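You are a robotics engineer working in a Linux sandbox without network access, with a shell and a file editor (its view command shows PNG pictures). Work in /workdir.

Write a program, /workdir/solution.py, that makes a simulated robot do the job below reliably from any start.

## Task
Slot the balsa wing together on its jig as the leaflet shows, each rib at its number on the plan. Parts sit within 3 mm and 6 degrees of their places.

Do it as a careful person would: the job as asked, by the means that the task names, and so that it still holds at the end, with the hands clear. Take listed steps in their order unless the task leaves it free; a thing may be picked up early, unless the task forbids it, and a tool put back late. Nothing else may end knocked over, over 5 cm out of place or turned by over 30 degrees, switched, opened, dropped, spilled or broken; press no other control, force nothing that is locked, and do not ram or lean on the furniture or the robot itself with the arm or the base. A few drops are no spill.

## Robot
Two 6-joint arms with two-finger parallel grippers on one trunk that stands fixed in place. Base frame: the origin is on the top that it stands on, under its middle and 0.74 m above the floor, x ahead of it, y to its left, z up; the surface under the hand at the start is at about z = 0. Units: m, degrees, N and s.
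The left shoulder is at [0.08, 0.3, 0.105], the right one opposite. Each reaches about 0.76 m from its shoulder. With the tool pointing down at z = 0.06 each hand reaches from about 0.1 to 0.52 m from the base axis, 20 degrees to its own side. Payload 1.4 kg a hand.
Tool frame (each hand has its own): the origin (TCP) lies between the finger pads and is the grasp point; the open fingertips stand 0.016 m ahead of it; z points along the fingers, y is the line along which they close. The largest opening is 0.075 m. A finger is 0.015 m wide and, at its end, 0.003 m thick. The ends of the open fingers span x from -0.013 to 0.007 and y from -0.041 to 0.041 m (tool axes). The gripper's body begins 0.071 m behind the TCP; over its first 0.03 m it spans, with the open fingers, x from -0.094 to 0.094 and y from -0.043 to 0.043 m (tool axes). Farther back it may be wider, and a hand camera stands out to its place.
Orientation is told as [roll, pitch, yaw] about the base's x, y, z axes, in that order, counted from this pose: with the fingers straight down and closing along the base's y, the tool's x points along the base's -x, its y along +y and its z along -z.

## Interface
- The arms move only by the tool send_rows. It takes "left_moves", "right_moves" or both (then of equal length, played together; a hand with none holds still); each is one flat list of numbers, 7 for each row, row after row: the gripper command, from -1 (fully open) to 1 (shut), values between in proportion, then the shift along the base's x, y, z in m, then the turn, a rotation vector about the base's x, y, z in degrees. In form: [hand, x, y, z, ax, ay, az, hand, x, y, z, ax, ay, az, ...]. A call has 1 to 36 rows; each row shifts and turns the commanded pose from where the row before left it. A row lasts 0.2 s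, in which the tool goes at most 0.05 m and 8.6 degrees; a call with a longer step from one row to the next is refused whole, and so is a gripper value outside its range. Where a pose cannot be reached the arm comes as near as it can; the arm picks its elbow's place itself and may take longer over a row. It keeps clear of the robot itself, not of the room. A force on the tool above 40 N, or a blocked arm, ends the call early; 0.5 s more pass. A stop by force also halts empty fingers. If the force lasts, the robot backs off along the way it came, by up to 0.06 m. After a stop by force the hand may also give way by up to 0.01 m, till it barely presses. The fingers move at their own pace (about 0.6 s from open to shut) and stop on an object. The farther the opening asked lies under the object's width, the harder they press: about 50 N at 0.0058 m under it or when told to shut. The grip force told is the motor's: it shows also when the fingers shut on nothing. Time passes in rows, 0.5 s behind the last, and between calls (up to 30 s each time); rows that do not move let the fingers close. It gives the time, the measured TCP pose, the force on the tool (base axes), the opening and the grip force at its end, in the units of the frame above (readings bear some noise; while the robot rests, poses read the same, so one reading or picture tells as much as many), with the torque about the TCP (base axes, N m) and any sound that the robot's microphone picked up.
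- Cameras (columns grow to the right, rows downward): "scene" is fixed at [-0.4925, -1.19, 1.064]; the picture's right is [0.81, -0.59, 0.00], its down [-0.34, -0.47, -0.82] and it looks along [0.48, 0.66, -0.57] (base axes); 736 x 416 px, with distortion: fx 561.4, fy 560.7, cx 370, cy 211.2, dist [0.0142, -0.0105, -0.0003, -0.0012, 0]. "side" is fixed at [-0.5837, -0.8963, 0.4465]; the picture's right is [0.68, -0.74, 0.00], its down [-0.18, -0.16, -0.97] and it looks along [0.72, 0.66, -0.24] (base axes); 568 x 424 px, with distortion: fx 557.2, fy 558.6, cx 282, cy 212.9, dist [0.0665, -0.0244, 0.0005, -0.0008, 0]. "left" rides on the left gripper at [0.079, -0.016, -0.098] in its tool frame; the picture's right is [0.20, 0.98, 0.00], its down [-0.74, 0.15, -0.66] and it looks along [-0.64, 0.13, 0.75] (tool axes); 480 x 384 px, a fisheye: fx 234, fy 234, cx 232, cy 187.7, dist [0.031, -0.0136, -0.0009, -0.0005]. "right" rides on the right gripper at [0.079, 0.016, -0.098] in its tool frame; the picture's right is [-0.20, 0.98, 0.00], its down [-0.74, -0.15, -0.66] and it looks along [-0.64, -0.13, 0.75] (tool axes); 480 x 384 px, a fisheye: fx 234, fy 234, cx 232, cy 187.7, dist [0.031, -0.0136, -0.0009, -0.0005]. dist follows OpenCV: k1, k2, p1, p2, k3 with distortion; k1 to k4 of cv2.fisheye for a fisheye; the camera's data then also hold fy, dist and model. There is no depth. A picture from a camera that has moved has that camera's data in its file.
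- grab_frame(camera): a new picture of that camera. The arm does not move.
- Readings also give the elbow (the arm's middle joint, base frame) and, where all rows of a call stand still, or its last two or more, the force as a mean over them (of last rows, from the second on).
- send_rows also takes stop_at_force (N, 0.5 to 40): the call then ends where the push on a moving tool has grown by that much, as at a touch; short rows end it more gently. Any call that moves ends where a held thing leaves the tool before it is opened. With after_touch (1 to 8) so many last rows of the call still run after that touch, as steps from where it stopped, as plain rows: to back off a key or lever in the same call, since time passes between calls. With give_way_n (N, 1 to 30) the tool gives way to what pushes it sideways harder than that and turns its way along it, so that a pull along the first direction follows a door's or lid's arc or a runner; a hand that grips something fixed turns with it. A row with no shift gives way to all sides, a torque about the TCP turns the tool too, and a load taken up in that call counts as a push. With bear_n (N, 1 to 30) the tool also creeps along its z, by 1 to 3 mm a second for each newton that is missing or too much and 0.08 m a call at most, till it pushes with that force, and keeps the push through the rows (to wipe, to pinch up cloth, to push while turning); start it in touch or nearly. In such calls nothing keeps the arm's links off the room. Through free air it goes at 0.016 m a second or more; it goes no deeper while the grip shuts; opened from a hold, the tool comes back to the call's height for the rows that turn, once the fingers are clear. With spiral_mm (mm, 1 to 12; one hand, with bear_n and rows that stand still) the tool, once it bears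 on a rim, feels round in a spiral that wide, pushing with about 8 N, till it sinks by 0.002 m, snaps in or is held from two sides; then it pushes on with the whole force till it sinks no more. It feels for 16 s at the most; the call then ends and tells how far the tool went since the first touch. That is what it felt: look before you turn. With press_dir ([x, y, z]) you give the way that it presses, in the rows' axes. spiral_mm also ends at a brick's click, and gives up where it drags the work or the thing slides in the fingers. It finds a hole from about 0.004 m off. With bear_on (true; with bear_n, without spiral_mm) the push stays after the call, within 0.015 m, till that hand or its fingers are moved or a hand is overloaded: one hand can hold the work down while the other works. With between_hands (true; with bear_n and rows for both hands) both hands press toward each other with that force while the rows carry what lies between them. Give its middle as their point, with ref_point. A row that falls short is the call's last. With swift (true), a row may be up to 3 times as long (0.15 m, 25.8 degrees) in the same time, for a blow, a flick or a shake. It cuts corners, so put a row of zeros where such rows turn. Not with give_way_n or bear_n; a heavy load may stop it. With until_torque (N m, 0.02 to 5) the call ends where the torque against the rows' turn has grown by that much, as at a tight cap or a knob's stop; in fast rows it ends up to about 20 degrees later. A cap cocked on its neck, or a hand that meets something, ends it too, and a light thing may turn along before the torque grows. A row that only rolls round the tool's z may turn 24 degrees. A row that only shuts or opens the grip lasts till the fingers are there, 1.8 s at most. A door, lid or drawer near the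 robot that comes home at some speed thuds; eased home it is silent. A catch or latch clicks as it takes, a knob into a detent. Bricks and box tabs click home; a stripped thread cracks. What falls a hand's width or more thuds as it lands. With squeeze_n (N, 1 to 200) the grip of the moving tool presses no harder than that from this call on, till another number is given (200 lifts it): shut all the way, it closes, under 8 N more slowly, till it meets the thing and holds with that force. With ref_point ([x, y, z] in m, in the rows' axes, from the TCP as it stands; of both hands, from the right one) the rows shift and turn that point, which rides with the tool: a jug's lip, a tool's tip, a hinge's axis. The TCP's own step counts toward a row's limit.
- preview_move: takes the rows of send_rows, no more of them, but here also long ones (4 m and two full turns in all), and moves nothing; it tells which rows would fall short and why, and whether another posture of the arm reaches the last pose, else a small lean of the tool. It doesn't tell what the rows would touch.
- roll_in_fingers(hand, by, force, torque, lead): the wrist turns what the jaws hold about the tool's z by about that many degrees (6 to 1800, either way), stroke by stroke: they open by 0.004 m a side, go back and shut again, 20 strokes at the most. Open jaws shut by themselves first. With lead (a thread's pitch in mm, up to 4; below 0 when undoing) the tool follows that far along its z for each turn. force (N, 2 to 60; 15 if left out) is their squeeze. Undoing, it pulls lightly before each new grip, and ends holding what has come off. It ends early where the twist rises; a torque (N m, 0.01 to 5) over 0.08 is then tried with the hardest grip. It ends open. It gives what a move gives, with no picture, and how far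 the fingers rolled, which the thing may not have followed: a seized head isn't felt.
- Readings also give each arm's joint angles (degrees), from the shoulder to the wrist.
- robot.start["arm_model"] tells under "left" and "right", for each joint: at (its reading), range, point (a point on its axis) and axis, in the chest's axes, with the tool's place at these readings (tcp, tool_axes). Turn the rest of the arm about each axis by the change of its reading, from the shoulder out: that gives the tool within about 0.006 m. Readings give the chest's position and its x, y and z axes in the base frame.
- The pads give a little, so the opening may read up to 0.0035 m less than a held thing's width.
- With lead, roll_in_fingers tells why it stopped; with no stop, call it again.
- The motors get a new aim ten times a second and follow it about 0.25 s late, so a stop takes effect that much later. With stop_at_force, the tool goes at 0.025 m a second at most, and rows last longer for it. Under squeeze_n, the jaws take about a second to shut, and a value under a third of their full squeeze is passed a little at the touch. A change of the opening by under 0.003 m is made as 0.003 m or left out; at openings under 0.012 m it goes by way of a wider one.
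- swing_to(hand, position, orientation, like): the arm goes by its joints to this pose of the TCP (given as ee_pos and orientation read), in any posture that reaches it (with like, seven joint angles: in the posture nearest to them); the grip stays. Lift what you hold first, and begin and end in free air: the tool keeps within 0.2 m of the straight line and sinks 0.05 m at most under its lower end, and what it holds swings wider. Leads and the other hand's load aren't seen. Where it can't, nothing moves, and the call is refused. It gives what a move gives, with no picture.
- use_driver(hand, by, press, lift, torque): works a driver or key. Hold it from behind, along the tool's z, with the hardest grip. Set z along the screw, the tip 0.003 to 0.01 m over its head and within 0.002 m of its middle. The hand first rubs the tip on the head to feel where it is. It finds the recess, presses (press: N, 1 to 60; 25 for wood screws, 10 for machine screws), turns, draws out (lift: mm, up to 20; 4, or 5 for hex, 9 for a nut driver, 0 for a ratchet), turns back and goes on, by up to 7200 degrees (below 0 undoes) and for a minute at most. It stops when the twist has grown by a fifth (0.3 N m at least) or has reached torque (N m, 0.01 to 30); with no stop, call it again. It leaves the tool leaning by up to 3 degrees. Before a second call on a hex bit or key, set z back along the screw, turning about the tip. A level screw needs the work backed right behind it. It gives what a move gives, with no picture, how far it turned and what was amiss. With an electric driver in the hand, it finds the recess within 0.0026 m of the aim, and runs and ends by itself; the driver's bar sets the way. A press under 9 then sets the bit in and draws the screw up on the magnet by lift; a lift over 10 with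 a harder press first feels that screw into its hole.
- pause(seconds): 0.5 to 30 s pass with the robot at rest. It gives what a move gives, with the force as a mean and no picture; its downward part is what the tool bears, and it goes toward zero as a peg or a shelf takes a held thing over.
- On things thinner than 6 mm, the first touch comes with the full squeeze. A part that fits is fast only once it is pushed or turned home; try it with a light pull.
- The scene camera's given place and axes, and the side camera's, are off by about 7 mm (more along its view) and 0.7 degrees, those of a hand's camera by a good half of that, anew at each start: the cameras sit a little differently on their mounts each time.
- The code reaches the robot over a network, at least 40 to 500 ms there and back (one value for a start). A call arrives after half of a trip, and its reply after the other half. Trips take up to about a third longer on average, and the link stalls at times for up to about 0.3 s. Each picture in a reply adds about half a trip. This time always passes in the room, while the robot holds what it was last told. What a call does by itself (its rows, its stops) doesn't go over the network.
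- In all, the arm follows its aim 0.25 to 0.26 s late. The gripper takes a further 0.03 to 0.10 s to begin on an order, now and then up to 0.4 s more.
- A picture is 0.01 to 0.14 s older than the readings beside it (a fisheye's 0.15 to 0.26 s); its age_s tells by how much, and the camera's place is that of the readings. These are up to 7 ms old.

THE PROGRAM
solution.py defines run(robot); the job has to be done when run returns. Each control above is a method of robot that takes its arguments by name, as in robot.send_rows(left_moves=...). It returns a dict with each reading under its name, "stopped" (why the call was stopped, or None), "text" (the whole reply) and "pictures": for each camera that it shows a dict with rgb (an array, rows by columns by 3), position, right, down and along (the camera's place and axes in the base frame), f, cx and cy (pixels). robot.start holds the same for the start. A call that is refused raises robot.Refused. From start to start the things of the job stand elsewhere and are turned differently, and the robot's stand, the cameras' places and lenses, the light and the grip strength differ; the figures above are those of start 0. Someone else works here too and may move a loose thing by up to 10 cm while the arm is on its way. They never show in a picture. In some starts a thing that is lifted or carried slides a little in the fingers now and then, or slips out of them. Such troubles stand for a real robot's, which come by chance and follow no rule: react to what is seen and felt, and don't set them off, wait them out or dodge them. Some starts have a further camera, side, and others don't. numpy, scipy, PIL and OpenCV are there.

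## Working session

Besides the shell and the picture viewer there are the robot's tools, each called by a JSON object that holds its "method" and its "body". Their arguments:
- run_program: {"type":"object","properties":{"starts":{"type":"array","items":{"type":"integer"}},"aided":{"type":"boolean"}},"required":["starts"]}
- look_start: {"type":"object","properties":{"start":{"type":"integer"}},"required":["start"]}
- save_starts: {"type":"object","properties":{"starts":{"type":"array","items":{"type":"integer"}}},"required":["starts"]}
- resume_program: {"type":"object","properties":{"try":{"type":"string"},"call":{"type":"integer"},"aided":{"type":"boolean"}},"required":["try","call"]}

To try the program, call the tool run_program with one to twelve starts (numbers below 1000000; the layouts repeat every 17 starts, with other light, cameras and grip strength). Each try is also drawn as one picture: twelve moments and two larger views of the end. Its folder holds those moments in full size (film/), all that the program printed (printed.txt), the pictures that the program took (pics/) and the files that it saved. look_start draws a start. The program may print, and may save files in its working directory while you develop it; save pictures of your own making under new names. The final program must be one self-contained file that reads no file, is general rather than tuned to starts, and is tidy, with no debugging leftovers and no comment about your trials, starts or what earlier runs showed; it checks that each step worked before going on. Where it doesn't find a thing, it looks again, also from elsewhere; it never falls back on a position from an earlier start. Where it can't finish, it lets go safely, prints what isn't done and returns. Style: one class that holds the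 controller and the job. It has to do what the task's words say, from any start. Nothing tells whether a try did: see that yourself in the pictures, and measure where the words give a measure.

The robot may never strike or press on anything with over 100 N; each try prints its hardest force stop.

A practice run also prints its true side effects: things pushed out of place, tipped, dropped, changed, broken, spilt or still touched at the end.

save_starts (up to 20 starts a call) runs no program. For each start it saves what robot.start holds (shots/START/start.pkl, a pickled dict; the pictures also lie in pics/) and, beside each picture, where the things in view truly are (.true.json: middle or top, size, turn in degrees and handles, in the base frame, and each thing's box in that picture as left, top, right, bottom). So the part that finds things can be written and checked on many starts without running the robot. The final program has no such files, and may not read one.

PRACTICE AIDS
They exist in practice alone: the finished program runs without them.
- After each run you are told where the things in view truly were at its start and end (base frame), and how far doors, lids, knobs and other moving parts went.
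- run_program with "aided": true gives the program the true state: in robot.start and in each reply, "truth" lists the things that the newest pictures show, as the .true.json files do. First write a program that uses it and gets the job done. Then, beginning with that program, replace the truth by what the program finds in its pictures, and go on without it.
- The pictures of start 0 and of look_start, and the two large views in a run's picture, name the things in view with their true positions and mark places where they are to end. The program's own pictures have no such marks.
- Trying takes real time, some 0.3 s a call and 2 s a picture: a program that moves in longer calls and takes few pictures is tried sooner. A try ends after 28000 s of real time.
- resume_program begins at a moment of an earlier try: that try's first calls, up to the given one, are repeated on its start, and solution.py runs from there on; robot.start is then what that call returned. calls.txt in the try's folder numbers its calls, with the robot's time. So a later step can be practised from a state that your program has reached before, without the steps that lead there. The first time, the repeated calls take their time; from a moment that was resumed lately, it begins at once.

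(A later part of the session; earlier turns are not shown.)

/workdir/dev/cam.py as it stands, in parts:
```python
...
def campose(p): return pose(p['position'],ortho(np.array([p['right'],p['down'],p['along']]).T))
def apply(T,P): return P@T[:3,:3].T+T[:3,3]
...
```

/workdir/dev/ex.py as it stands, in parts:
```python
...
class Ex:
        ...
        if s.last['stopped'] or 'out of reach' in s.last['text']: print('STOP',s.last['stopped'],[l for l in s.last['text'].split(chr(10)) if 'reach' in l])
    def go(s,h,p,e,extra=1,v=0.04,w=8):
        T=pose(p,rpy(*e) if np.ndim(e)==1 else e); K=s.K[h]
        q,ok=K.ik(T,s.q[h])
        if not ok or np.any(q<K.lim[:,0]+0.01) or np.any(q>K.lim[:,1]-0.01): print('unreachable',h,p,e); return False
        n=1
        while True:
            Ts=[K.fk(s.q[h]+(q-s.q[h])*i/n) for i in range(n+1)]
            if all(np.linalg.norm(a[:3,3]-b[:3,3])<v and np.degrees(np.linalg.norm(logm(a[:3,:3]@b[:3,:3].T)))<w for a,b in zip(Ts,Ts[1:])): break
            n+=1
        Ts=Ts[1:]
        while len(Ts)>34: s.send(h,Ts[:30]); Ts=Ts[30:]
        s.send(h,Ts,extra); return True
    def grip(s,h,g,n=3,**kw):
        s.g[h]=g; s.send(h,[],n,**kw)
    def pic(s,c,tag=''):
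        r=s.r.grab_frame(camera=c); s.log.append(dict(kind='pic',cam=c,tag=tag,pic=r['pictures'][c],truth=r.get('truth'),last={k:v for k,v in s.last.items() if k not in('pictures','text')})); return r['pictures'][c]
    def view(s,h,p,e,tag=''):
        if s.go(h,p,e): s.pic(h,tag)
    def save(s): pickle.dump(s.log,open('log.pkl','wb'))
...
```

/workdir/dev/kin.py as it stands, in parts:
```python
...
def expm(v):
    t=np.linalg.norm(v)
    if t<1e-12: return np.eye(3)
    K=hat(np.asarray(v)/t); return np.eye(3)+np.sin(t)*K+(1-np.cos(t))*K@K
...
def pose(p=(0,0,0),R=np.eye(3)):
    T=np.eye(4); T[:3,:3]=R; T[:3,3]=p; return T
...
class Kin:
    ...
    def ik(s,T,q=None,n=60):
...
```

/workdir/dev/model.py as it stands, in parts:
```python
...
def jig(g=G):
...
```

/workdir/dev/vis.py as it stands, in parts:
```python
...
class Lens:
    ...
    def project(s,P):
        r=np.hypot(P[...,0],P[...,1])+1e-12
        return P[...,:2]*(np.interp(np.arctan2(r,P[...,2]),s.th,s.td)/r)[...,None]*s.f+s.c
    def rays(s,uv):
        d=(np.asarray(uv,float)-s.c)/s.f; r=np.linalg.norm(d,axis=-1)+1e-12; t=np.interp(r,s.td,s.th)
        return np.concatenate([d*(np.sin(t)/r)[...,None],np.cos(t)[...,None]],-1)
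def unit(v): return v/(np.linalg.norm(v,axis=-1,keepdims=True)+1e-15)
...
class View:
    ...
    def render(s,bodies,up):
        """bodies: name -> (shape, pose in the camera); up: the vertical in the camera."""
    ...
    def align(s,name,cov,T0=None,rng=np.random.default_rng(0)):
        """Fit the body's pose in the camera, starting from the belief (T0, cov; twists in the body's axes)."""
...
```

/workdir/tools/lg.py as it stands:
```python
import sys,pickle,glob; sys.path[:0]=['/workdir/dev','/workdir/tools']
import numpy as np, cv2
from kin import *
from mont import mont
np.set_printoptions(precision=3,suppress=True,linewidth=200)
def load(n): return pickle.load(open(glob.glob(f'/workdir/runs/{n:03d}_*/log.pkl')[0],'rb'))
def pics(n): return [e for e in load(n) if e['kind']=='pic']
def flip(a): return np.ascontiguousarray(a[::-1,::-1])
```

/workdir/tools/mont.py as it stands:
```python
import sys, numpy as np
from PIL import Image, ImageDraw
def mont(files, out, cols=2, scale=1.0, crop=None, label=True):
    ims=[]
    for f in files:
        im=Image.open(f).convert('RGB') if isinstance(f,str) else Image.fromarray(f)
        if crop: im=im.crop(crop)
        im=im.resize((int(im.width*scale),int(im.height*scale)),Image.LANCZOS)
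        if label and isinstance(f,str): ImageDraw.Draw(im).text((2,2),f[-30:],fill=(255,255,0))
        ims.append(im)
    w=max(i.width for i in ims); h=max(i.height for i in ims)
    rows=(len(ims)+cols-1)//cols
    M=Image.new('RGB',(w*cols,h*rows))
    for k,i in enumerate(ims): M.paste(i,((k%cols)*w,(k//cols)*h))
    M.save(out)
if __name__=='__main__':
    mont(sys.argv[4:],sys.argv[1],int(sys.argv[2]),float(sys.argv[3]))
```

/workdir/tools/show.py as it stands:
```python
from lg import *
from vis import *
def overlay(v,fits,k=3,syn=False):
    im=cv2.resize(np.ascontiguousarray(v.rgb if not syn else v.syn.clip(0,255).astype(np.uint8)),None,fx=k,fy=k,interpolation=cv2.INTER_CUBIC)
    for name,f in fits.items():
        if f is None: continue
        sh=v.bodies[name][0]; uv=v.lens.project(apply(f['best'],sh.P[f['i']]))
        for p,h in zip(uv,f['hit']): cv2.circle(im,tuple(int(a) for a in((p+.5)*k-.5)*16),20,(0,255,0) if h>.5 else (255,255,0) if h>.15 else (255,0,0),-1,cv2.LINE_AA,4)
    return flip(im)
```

View /workdir/v/a.png

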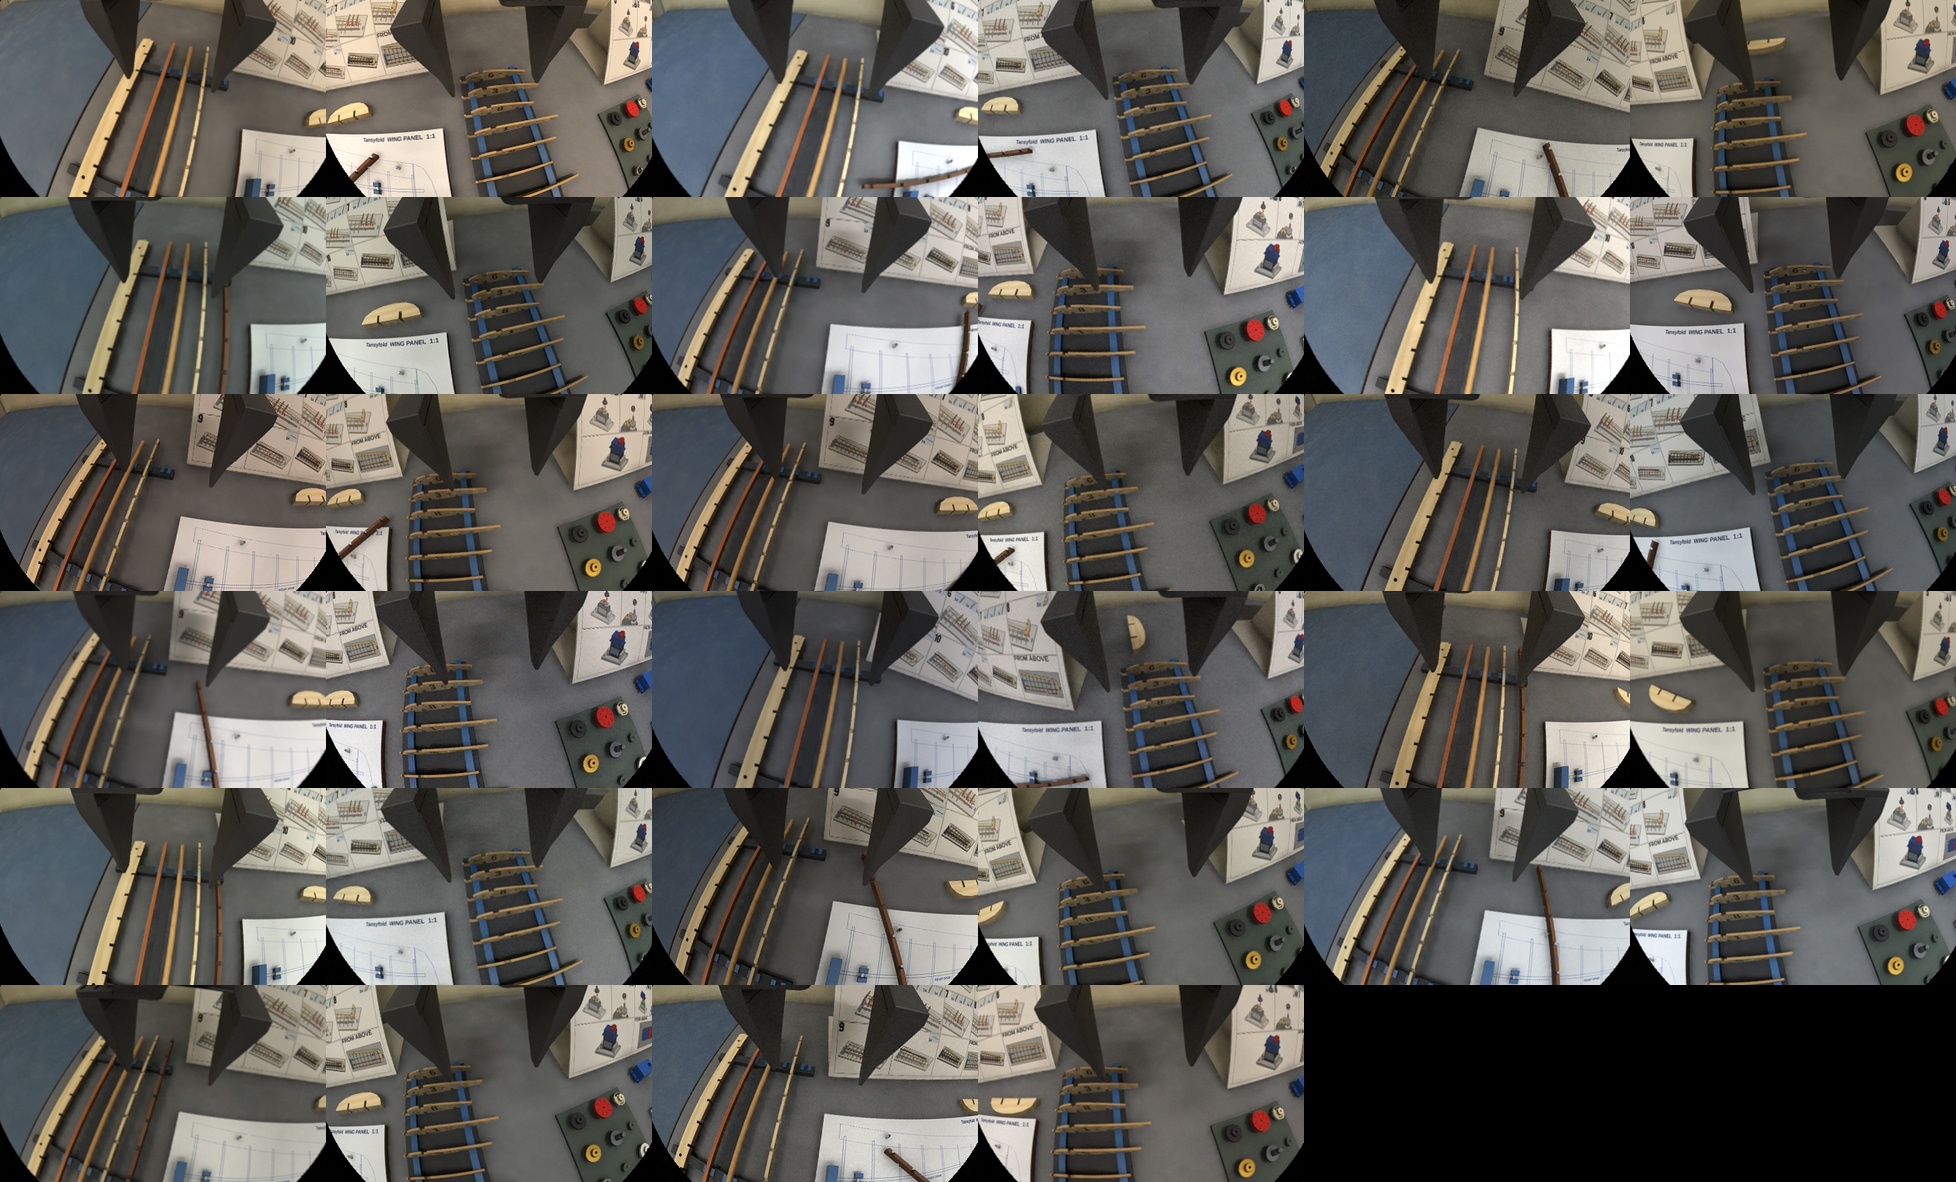

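```bash
cd /workdir && python - <<'E'
s=open('dev/kin.py').read()
s+='''    def solve(s,T):
        W=T[:3,3]+T[:3,:3]@(s.T0[:3,:3].T@(s.pt[5]-s.T0[:3,3]))-s.pt[0]
        az=np.arctan2(W[1],W[0]); q=s.q0.copy(); q[0]=az*s.ax[0][2]
        for j6 in(0,1.5,-1.5):
            q[5]=j6; r,ok=s.ik(T,q,30)
            if ok: break
        return r,ok
'''
open('dev/kin.py','w').write(s)
s=open('dev/ex.py').read().replace("q,ok=K.ik(T,s.q[h])","q,ok=K.solve(T)").replace("extra=1,v","extra=3,v")
open('dev/ex.py','w').write(s)
E
cat > solution.py <<'E'
import sys; sys.path.insert(0,'/workdir/dev')
from ex import *
def run(robot):
    c=Ex(robot); R='right'; L='left'
    try:
        for h,s in((R,1),(L,-1)):
            c.go(h,[.32,-.3*s,.1],[0,0,90*s])
            c.go(h,[.31,-.12*s,.075],[0,5,90*s])
            for gap in(75,50,30,15,0):
                c.grip(h,1-gap/37.5,5); c.pic(h,'finger')
            c.grip(h,-1); c.go(h,[.32,-.3*s,.1],[0,0,90*s])
        # left gripper over the paper, seen by the right camera
        c.go(L,[.29,.04,.065],[0,0,0]); c.grip(L,.6,5); c.pic(L,'own')
        for p,e in(([.31,-.09,.09],[0,-10,90]),([.26,-.09,.09],[0,-10,75]),([.31,-.06,.13],[0,-35,90])): c.view(R,p,e,'cross')
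        c.go(R,[.31,-.2,.1],[0,0,90]); c.grip(L,-1); c.go(L,[.3,.3,.1],[0,0,0])
        # sticks
        for x in(.25,.31,.38,.45,.5):
            for y in(.235,.29,.36): c.view(L,[x,y,.06],[0,-10 if x>.46 else 0,0],'sticks')
        for x in(.46,.39,.32,.25):
            for y,pt in((.36,-20),(.29,-20),(.22,-20)): c.view(L,[x,y,.06],[0,pt,90],'sticks')
        c.go(L,[.3,.3,.09],[0,0,0])
        for x in(.25,.32,.39,.46):
            for y in(.21,.33): c.view(L,[x,y,.06],[0,-15,-90],'sticks')
        c.go(L,[.3,.3,.1],[0,0,0])
        c.go(R,[.3,-.3,.1],[0,0,0])
        for x in(.25,.3,.35,.4,.45,.5):
            for y in(-.275,-.35): c.view(R,[x,y,.065],[0,-10 if x<.28 else -20,0],'ribs')
        for x in(.46,.39,.32,.25): c.view(R,[x,-.32,.065],[0,0,-90],'ribs')
    finally: c.save()
E
```

```text
(no output)
```

{"method": "run_program", "body": {"starts": [12,11]}}

```text
start 12: the program ran to its end; ended at 167 s after 143 calls; force stops 0; side effects: none; picture: runs/006_start12/film.png
truly, at the start (base frame, m): number one rib middle [0.388, -0.329, 0.018], turned 180.0 degrees; number two rib middle [0.289, -0.326, 0.018], turned -180.0 degrees; number three rib middle [0.454, -0.324, 0.018], turned 180.0 degrees; number four rib middle [0.223, -0.322, 0.018], turned -180.0 degrees; number five rib middle [0.355, -0.32, 0.018], turned -180.0 degrees; number six rib middle [0.487, -0.317, 0.018], turned -180.0 degrees; number seven rib middle [0.256, -0.315, 0.018], turned -180.0 degrees; number eight rib middle [0.421, -0.313, 0.018], turned -180.0 degrees; number nine rib middle [0.322, -0.311, 0.018], turned -180.0 degrees; main spar middle [0.381, 0.222, 0.019], turned 0.0 degrees; rear spar middle [0.381, 0.254, 0.018], turned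 0.0 degrees; trailing edge strip middle [0.38, 0.372, 0.016], turned 6.0 degrees; leading edge dowel middle [0.383, 0.286, 0.016], turned 0.0 degrees; top spar middle [0.383, 0.32, 0.016], turned 0.0 degrees; wing tip block middle [0.459, -0.022, 0.008], turned -6.0 degrees; black gear middle [0.343, -0.51, 0.019], turned -90.0 degrees
truly, at the end (base frame, m): number one rib middle [0.388, -0.329, 0.018], turned 180.0 degrees; number two rib middle [0.289, -0.326, 0.018], turned -180.0 degrees; number three rib middle [0.454, -0.324, 0.018], turned 180.0 degrees; number four rib middle [0.223, -0.322, 0.018], turned -180.0 degrees; number five rib middle [0.355, -0.32, 0.018], turned -180.0 degrees; number six rib middle [0.487, -0.317, 0.018], turned -180.0 degrees; number seven rib middle [0.256, -0.315, 0.018], turned -180.0 degrees; number eight rib middle [0.421, -0.313, 0.018], turned -180.0 degrees; number nine rib middle [0.322, -0.311, 0.018], turned -180.0 degrees; main spar middle [0.381, 0.222, 0.019], turned 0.0 degrees; rear spar middle [0.381, 0.254, 0.018], turned 0.0 degrees; trailing edge strip middle [0.38, 0.372, 0.016], turned 6.0 degrees; leading edge dowel middle [0.383, 0.286, 0.016], turned 0.0 degrees; top spar middle [0.383, 0.32, 0.016], turned 0.0 degrees; wing tip block middle [0.459, -0.022, 0.008], turned -6.0 degrees; brass gear middle [0.288, -0.51, 0.019], turned -90.0 degrees
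STOP None ['right hand out of reach, approached as far as the arm can: row 5 (row 5: the arm would meet the other arm; short by 0.009 m and 0.0 degrees)']
unreachable left [0.25, 0.22, 0.06] [0, -20, 90]

start 11: the program ran to its end; ended at 194 s after 143 calls; force stops 0; side effects: none; picture: runs/006_start11/film.png
truly, at the start (base frame, m): number one rib middle [0.388, -0.329, 0.018], turned 180.0 degrees; number two rib middle [0.289, -0.326, 0.018], turned -180.0 degrees; number three rib middle [0.454, -0.324, 0.018], turned 180.0 degrees; number four rib middle [0.223, -0.322, 0.018], turned -180.0 degrees; number five rib middle [0.355, -0.32, 0.018], turned -180.0 degrees; number six rib middle [0.487, -0.317, 0.018], turned -180.0 degrees; number seven rib middle [0.256, -0.315, 0.018], turned -180.0 degrees; number eight rib middle [0.421, -0.313, 0.018], turned -180.0 degrees; number nine rib middle [0.322, -0.311, 0.018], turned -180.0 degrees; main spar middle [0.381, 0.222, 0.019], turned 0.0 degrees; rear spar middle [0.381, 0.254, 0.018], turned 0.0 degrees; trailing edge strip middle [0.38, 0.372, 0.016], turned 6.0 degrees; leading edge dowel middle [0.383, 0.286, 0.016], turned 0.0 degrees; top spar middle [0.383, 0.32, 0.016], turned 0.0 degrees; wing tip block middle [0.451, -0.07, 0.008], turned 160.0 degrees; black gear middle [0.343, -0.51, 0.019], turned -90.0 degrees
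truly, at the end (base frame, m): number one rib middle [0.388, -0.329, 0.018], turned 180.0 degrees; number two rib middle [0.289, -0.326, 0.018], turned -180.0 degrees; number three rib middle [0.454, -0.324, 0.018], turned 180.0 degrees; number four rib middle [0.223, -0.322, 0.018], turned -180.0 degrees; number five rib middle [0.355, -0.32, 0.018], turned -180.0 degrees; number six rib middle [0.487, -0.317, 0.018], turned -180.0 degrees; number seven rib middle [0.256, -0.315, 0.018], turned -180.0 degrees; number eight rib middle [0.421, -0.313, 0.018], turned -180.0 degrees; number nine rib middle [0.322, -0.311, 0.018], turned -180.0 degrees; main spar middle [0.381, 0.222, 0.019], turned 0.0 degrees; rear spar middle [0.381, 0.254, 0.018], turned 0.0 degrees; trailing edge strip middle [0.38, 0.372, 0.016], turned 6.0 degrees; leading edge dowel middle [0.383, 0.286, 0.016], turned 0.0 degrees; top spar middle [0.383, 0.32, 0.016], turned 0.0 degrees; wing tip block middle [0.451, -0.07, 0.008], turned 160.0 degrees; brass gear middle [0.288, -0.51, 0.019], turned -90.0 degrees
STOP None ['right hand out of reach, approached as far as the arm can: row 5 (row 5: the arm would meet the other arm; short by 0.012 m and 1.0 degrees)']
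unreachable left [0.25, 0.22, 0.06] [0, -20, 90]
```

```bash
cd /workdir && sed -i "s|def load(n):.*|def load(n,s='*'): return pickle.load(open(glob.glob(f'/workdir/runs/{n:03d}_start{s}/log.pkl')[0],'rb'))|; s|def pics(n): return \[e for e in load(n)|def pics(n,s='*'): return [e for e in load(n,s)|" tools/lg.py && cat > /tmp/a.py <<E
import sys; sys.path.insert(0,'/workdir/tools')
from lg import *
P=pics(6,12)
g=lambda a:(255*(a/255.)**.6).astype(np.uint8)
mont([g(flip(P[i]['pic']['rgb'][:300])) for i in (0,3,5,8,11,13)],'v/a.png',2,2)
E
python /tmp/a.py
```

```text
(no output)
```

View /workdir/v/a.png

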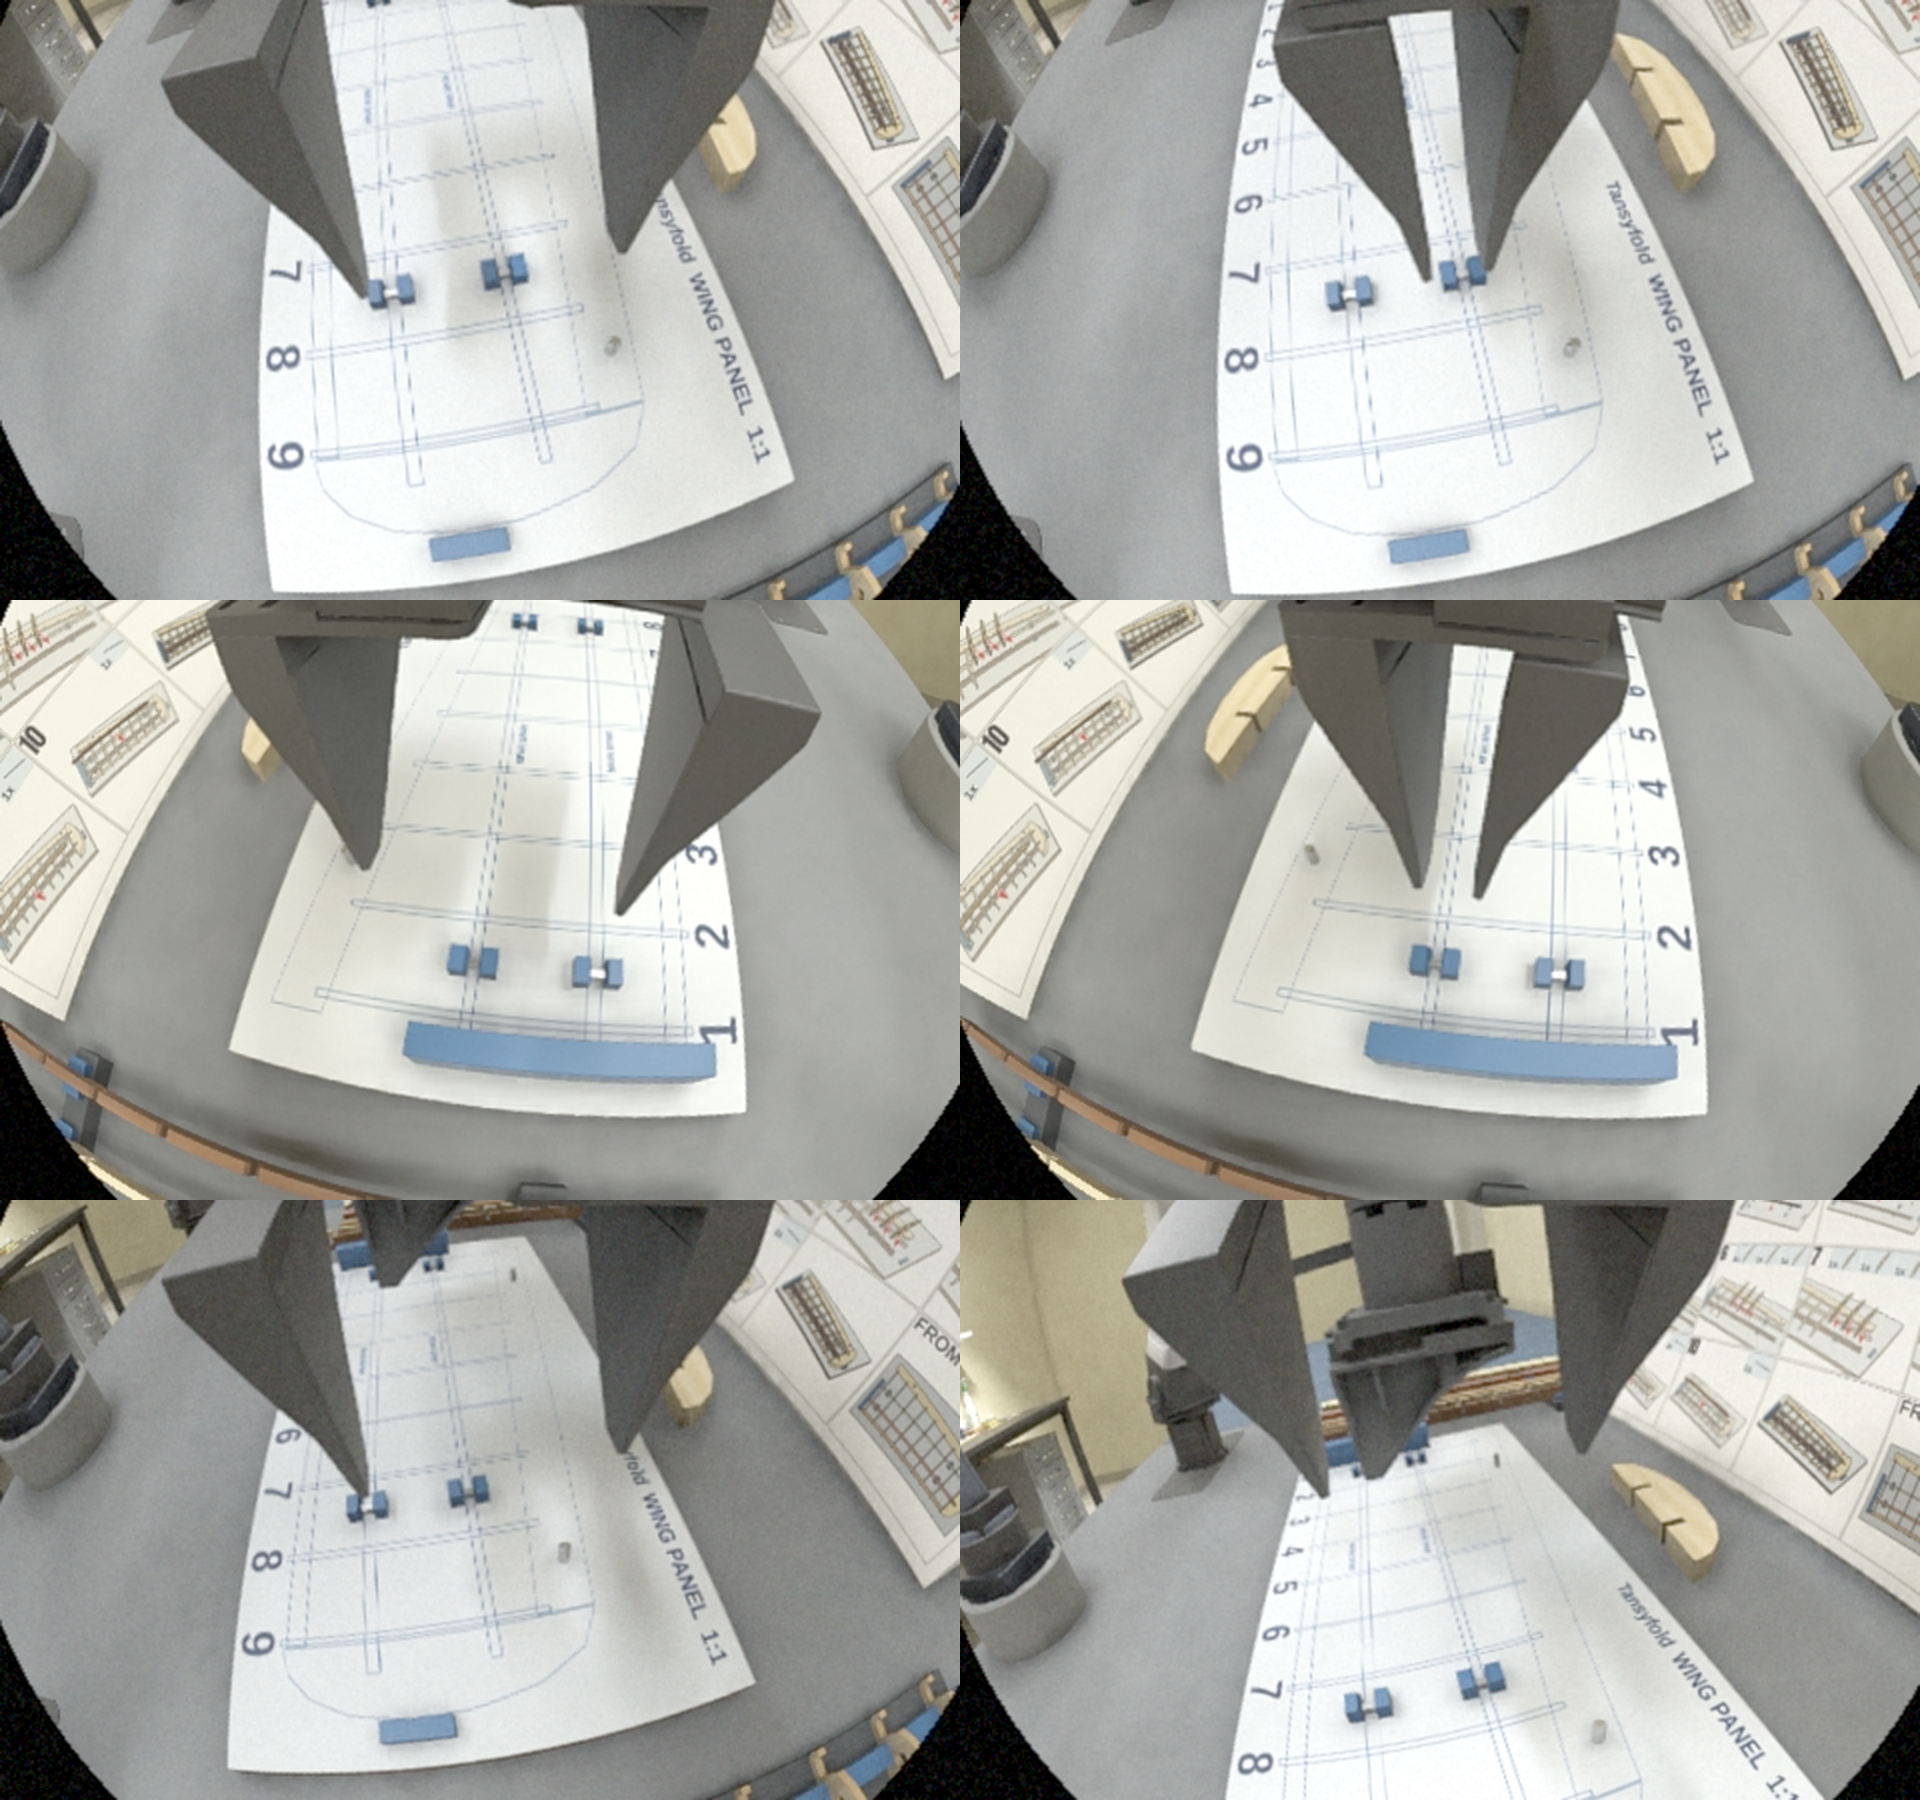

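```bash
cd /workdir && cat > /tmp/a.py <<E
import sys; sys.path.insert(0,'/workdir/tools')
from show import *
P=pics(6,12); T3,g,M,X,Q=pickle.load(open('/tmp/T3.pkl','rb')); L=Lens(P[5]['pic']); x=X['left']; print(X)
def tri(a,b,sg):
    A=np.zeros((3,3));B=np.zeros(3)
    for (u,v),gap in((a,P[5]['last']['left_finger_gap']),(b,P[8]['last']['left_finger_gap'])):
        d=x[:3,:3]@L.rays(np.array([479.5-u/2,299.5-v/2])); o=x[:3,3]-[0,sg*gap/2,0]; W=np.eye(3)-np.outer(d,d); A+=W;B+=W@o
    return np.linalg.solve(A,B)*1e3
for a,b in(((619,312),(519,298)),((655,260),(543,245)),((806,143),(660,112)),((820,112),(668,80)),((722,90),(557,62))): print(tri(a,b,-1))
for a,b in(((366,268),(458,287)),((382,238),(464,255)),((335,205),(435,225)),((228,72),(338,90))): print(tri(a,b,1))
for u,v in((370,268),(382,238),(390,150),(400,45)):
    d=x[:3,:3]@L.rays(np.array([479.5-u/2,299.5-v/2])); print((x[:3,3]+d*(.0375-x[1,3])/d[1])*1e3)
print([P[i]['last']['left_finger_gap'] for i in range(5,10)],[P[i]['last']['right_finger_gap'] for i in range(5)])
g=lambda a:(255*(a/255.)**.6).astype(np.uint8)
mont([g(flip(P[i]['pic']['rgb'][120:330,100:380])) for i in (6,7,8,9)]+[g(flip(pics(6,s)[13]['pic']['rgb'][120:330,100:380])) for s in(11,12)],'v/a.png',2,3.2)
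E
python /tmp/a.py
```

```text
{'left': array([[ 0.204, -0.738, -0.643,  0.079],
       [ 0.979,  0.154,  0.134, -0.016],
       [-0.   , -0.657,  0.754, -0.098],
       [ 0.   ,  0.   ,  0.   ,  1.   ]]), 'right': array([[-0.202, -0.739, -0.643,  0.078],
       [ 0.979, -0.152, -0.133,  0.015],
       [ 0.   , -0.657,  0.754, -0.098],
       [ 0.   ,  0.   ,  0.   ,  1.   ]])}
[ 4.91  -0.115 19.721]
[ 1.361 -4.998 -2.535]
[  6.741 -23.586 -51.492]
[  6.507 -23.528 -58.472]
[  4.96   -3.956 -57.61 ]
[ 5.793  3.463 18.352]
[-12.692   6.656  26.786]
[ 2.908  8.911 -5.812]
[  8.553  23.146 -51.198]
[ 8.173 37.5   13.729]
[-2.916 37.5   12.723]
[-20.122  37.5    -8.719]
[-38.261  37.5   -34.824]
[0.0749, 0.0502, 0.03, 0.0148, 0.0] [0.0749, 0.0502, 0.03, 0.0148, 0.0]
```

View /workdir/v/a.png

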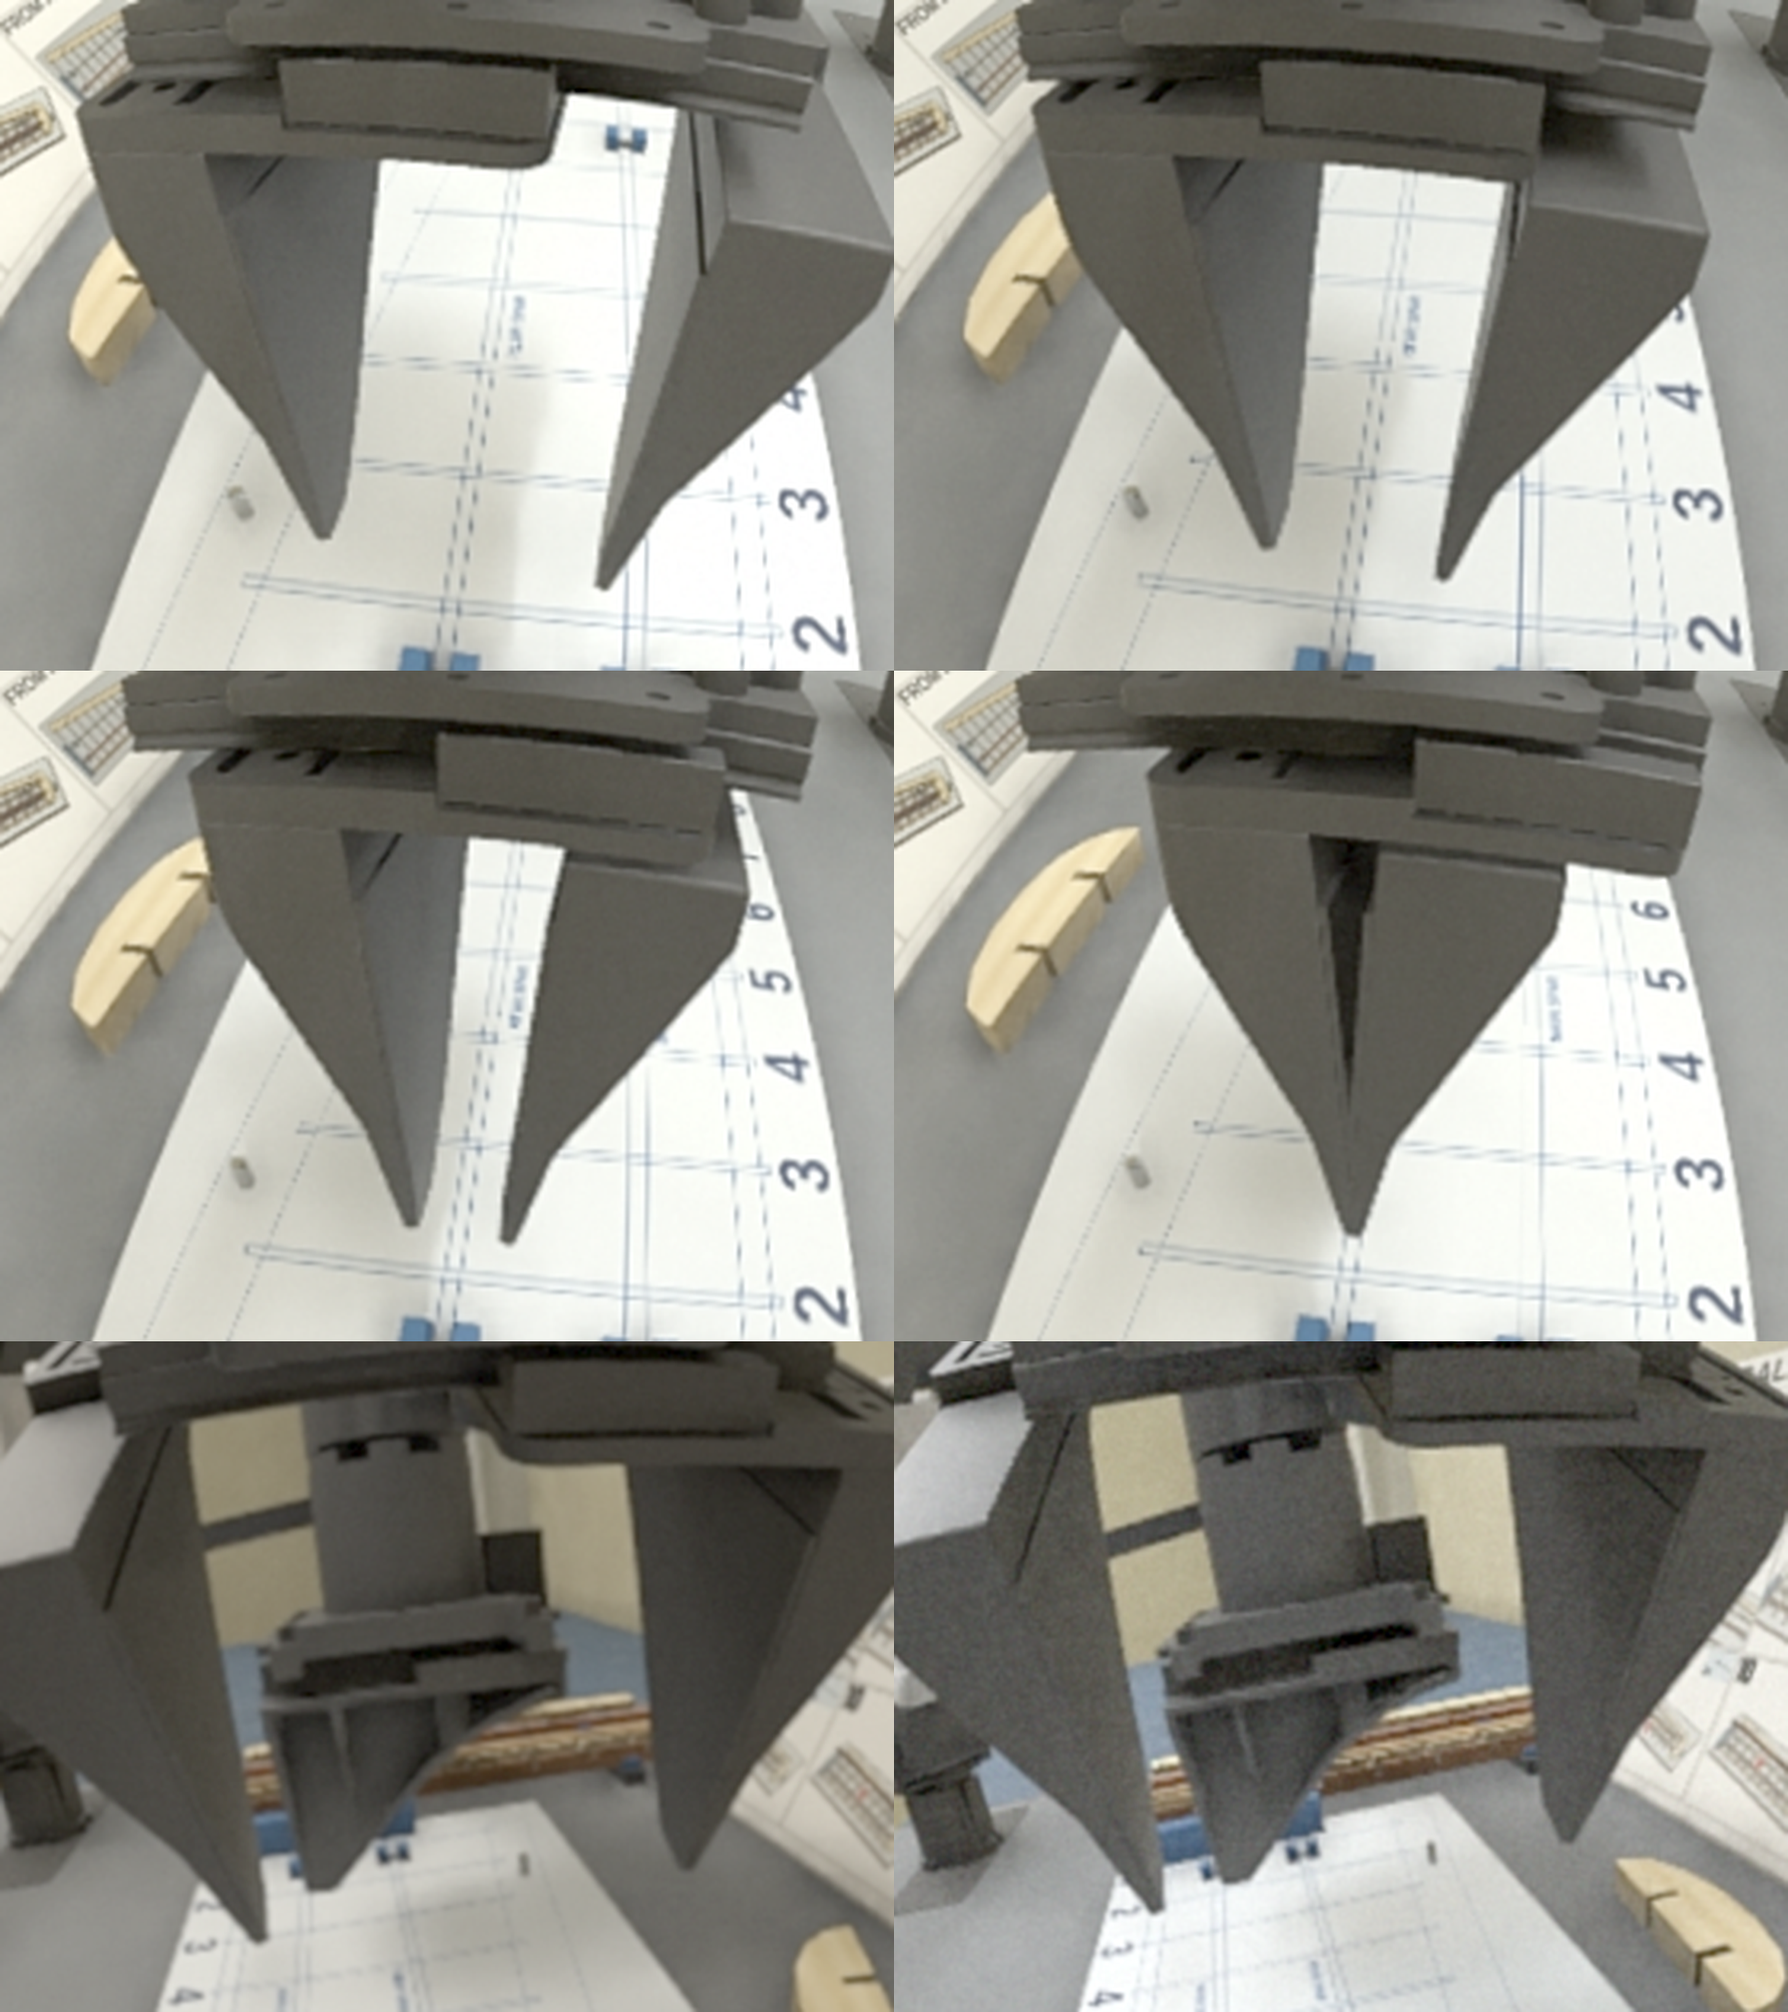

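```bash
cd /workdir && cat > /tmp/a.py <<'E'
import sys; sys.path.insert(0,'/workdir/tools')
from show import *
from model import *
# edge spread function across long straight high-contrast edges
W=pose([.2687,-.004,0],expm([0,0,np.radians(1.3)])); J=jig()
im=np.full((600,1500,3),255,np.uint8)
cases=[(pics(3),50),(pics(3),12),(pics(6,12),7),(pics(6,12),2),(pics(6,11),7),(pics(6,11),2)]
for c,(P,i) in enumerate(cases):
    p=P[i]['pic']; lens=Lens(p); v=View(p,lens,.9); A=inv(campose(p))@W
    for sg in(1,.3):
        v.render({'jig':(J,A)},A[:3,2]); f=v.align('jig',np.diag(np.array([.008]*3+[.04]*3)**2)*sg**2); A=f['best']
    e=J.pe[f['i']]; ok=(f['hit']>.5)&(e<12); k=np.bincount(e[ok]).argmax(); t=J.pt[f['i']][ok&(e==k)]
    Pt=J.A[k]+np.linspace(t.min(),t.max(),3000)[:,None]*(J.B-J.A)[k]; uv=lens.project(apply(A,Pt)); n=unit(np.gradient(uv,axis=0)[:,::-1]*[1,-1])
    from scipy.spatial import cKDTree
    yy,xx=np.mgrid[:280,:480]; px=np.c_[xx.ravel(),yy.ravel()]; d,j=cKDTree(uv).query(px); m=(d<6)&(j>1000)&(j<2000); s=((px-uv[j])*n[j]).sum(1)[m]; val=p['rgb'][:280,:,1].ravel()[m].astype(float)
    from scipy.optimize import least_squares; from scipy.special import ndtr
    for gm in(1,2.2):
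        r=least_squares(lambda x:(abs(x[0])**gm+(abs(x[1])**gm-abs(x[0])**gm)*ndtr((s-x[2])/x[3]))**(1/gm)-val,[val[s<-3].mean(),val[s>3].mean(),0,1],loss='soft_l1'); print(c,gm,r.x,r.cost/len(s))
    for a,b in zip(s,val): cv2.circle(im,(int(250+500*(c%3)+a*40),int(290+300*(c//3)-b)),1,(0,0,0),-1)
cv2.imwrite('v/a.png',im)
E
OMP_NUM_THREADS=1 python /tmp/a.py
```

```text
0 1 [ 86.542 209.839  -0.038   0.815] 4.668380975443671
0 2.2 [ 86.589 210.102   0.206   0.803] 4.630197612612422
1 1 [ 64.71  194.132   0.016   0.489] 5.806090736573226
1 2.2 [ 64.738 194.219   0.186   0.471] 5.7989693249243155
2 1 [112.975 238.937  -0.019   0.467] 12.359945357651261
2 2.2 [113.    238.966   0.095   0.46 ] 12.334963383339801
3 1 [106.391 227.016  -0.023   0.539] 7.555119514122301
3 2.2 [106.432 227.055   0.111   0.527] 7.541736409343602
4 1 [113.133 246.401   0.031   0.393] 12.669714615245631
4 2.2 [113.137 246.434   0.129   0.387] 12.648311566273303
5 1 [ 88.153 196.008  -0.053   0.701] 5.1842774587734635
5 2.2 [ 88.207 196.079   0.134   0.684] 5.162310259910959
```

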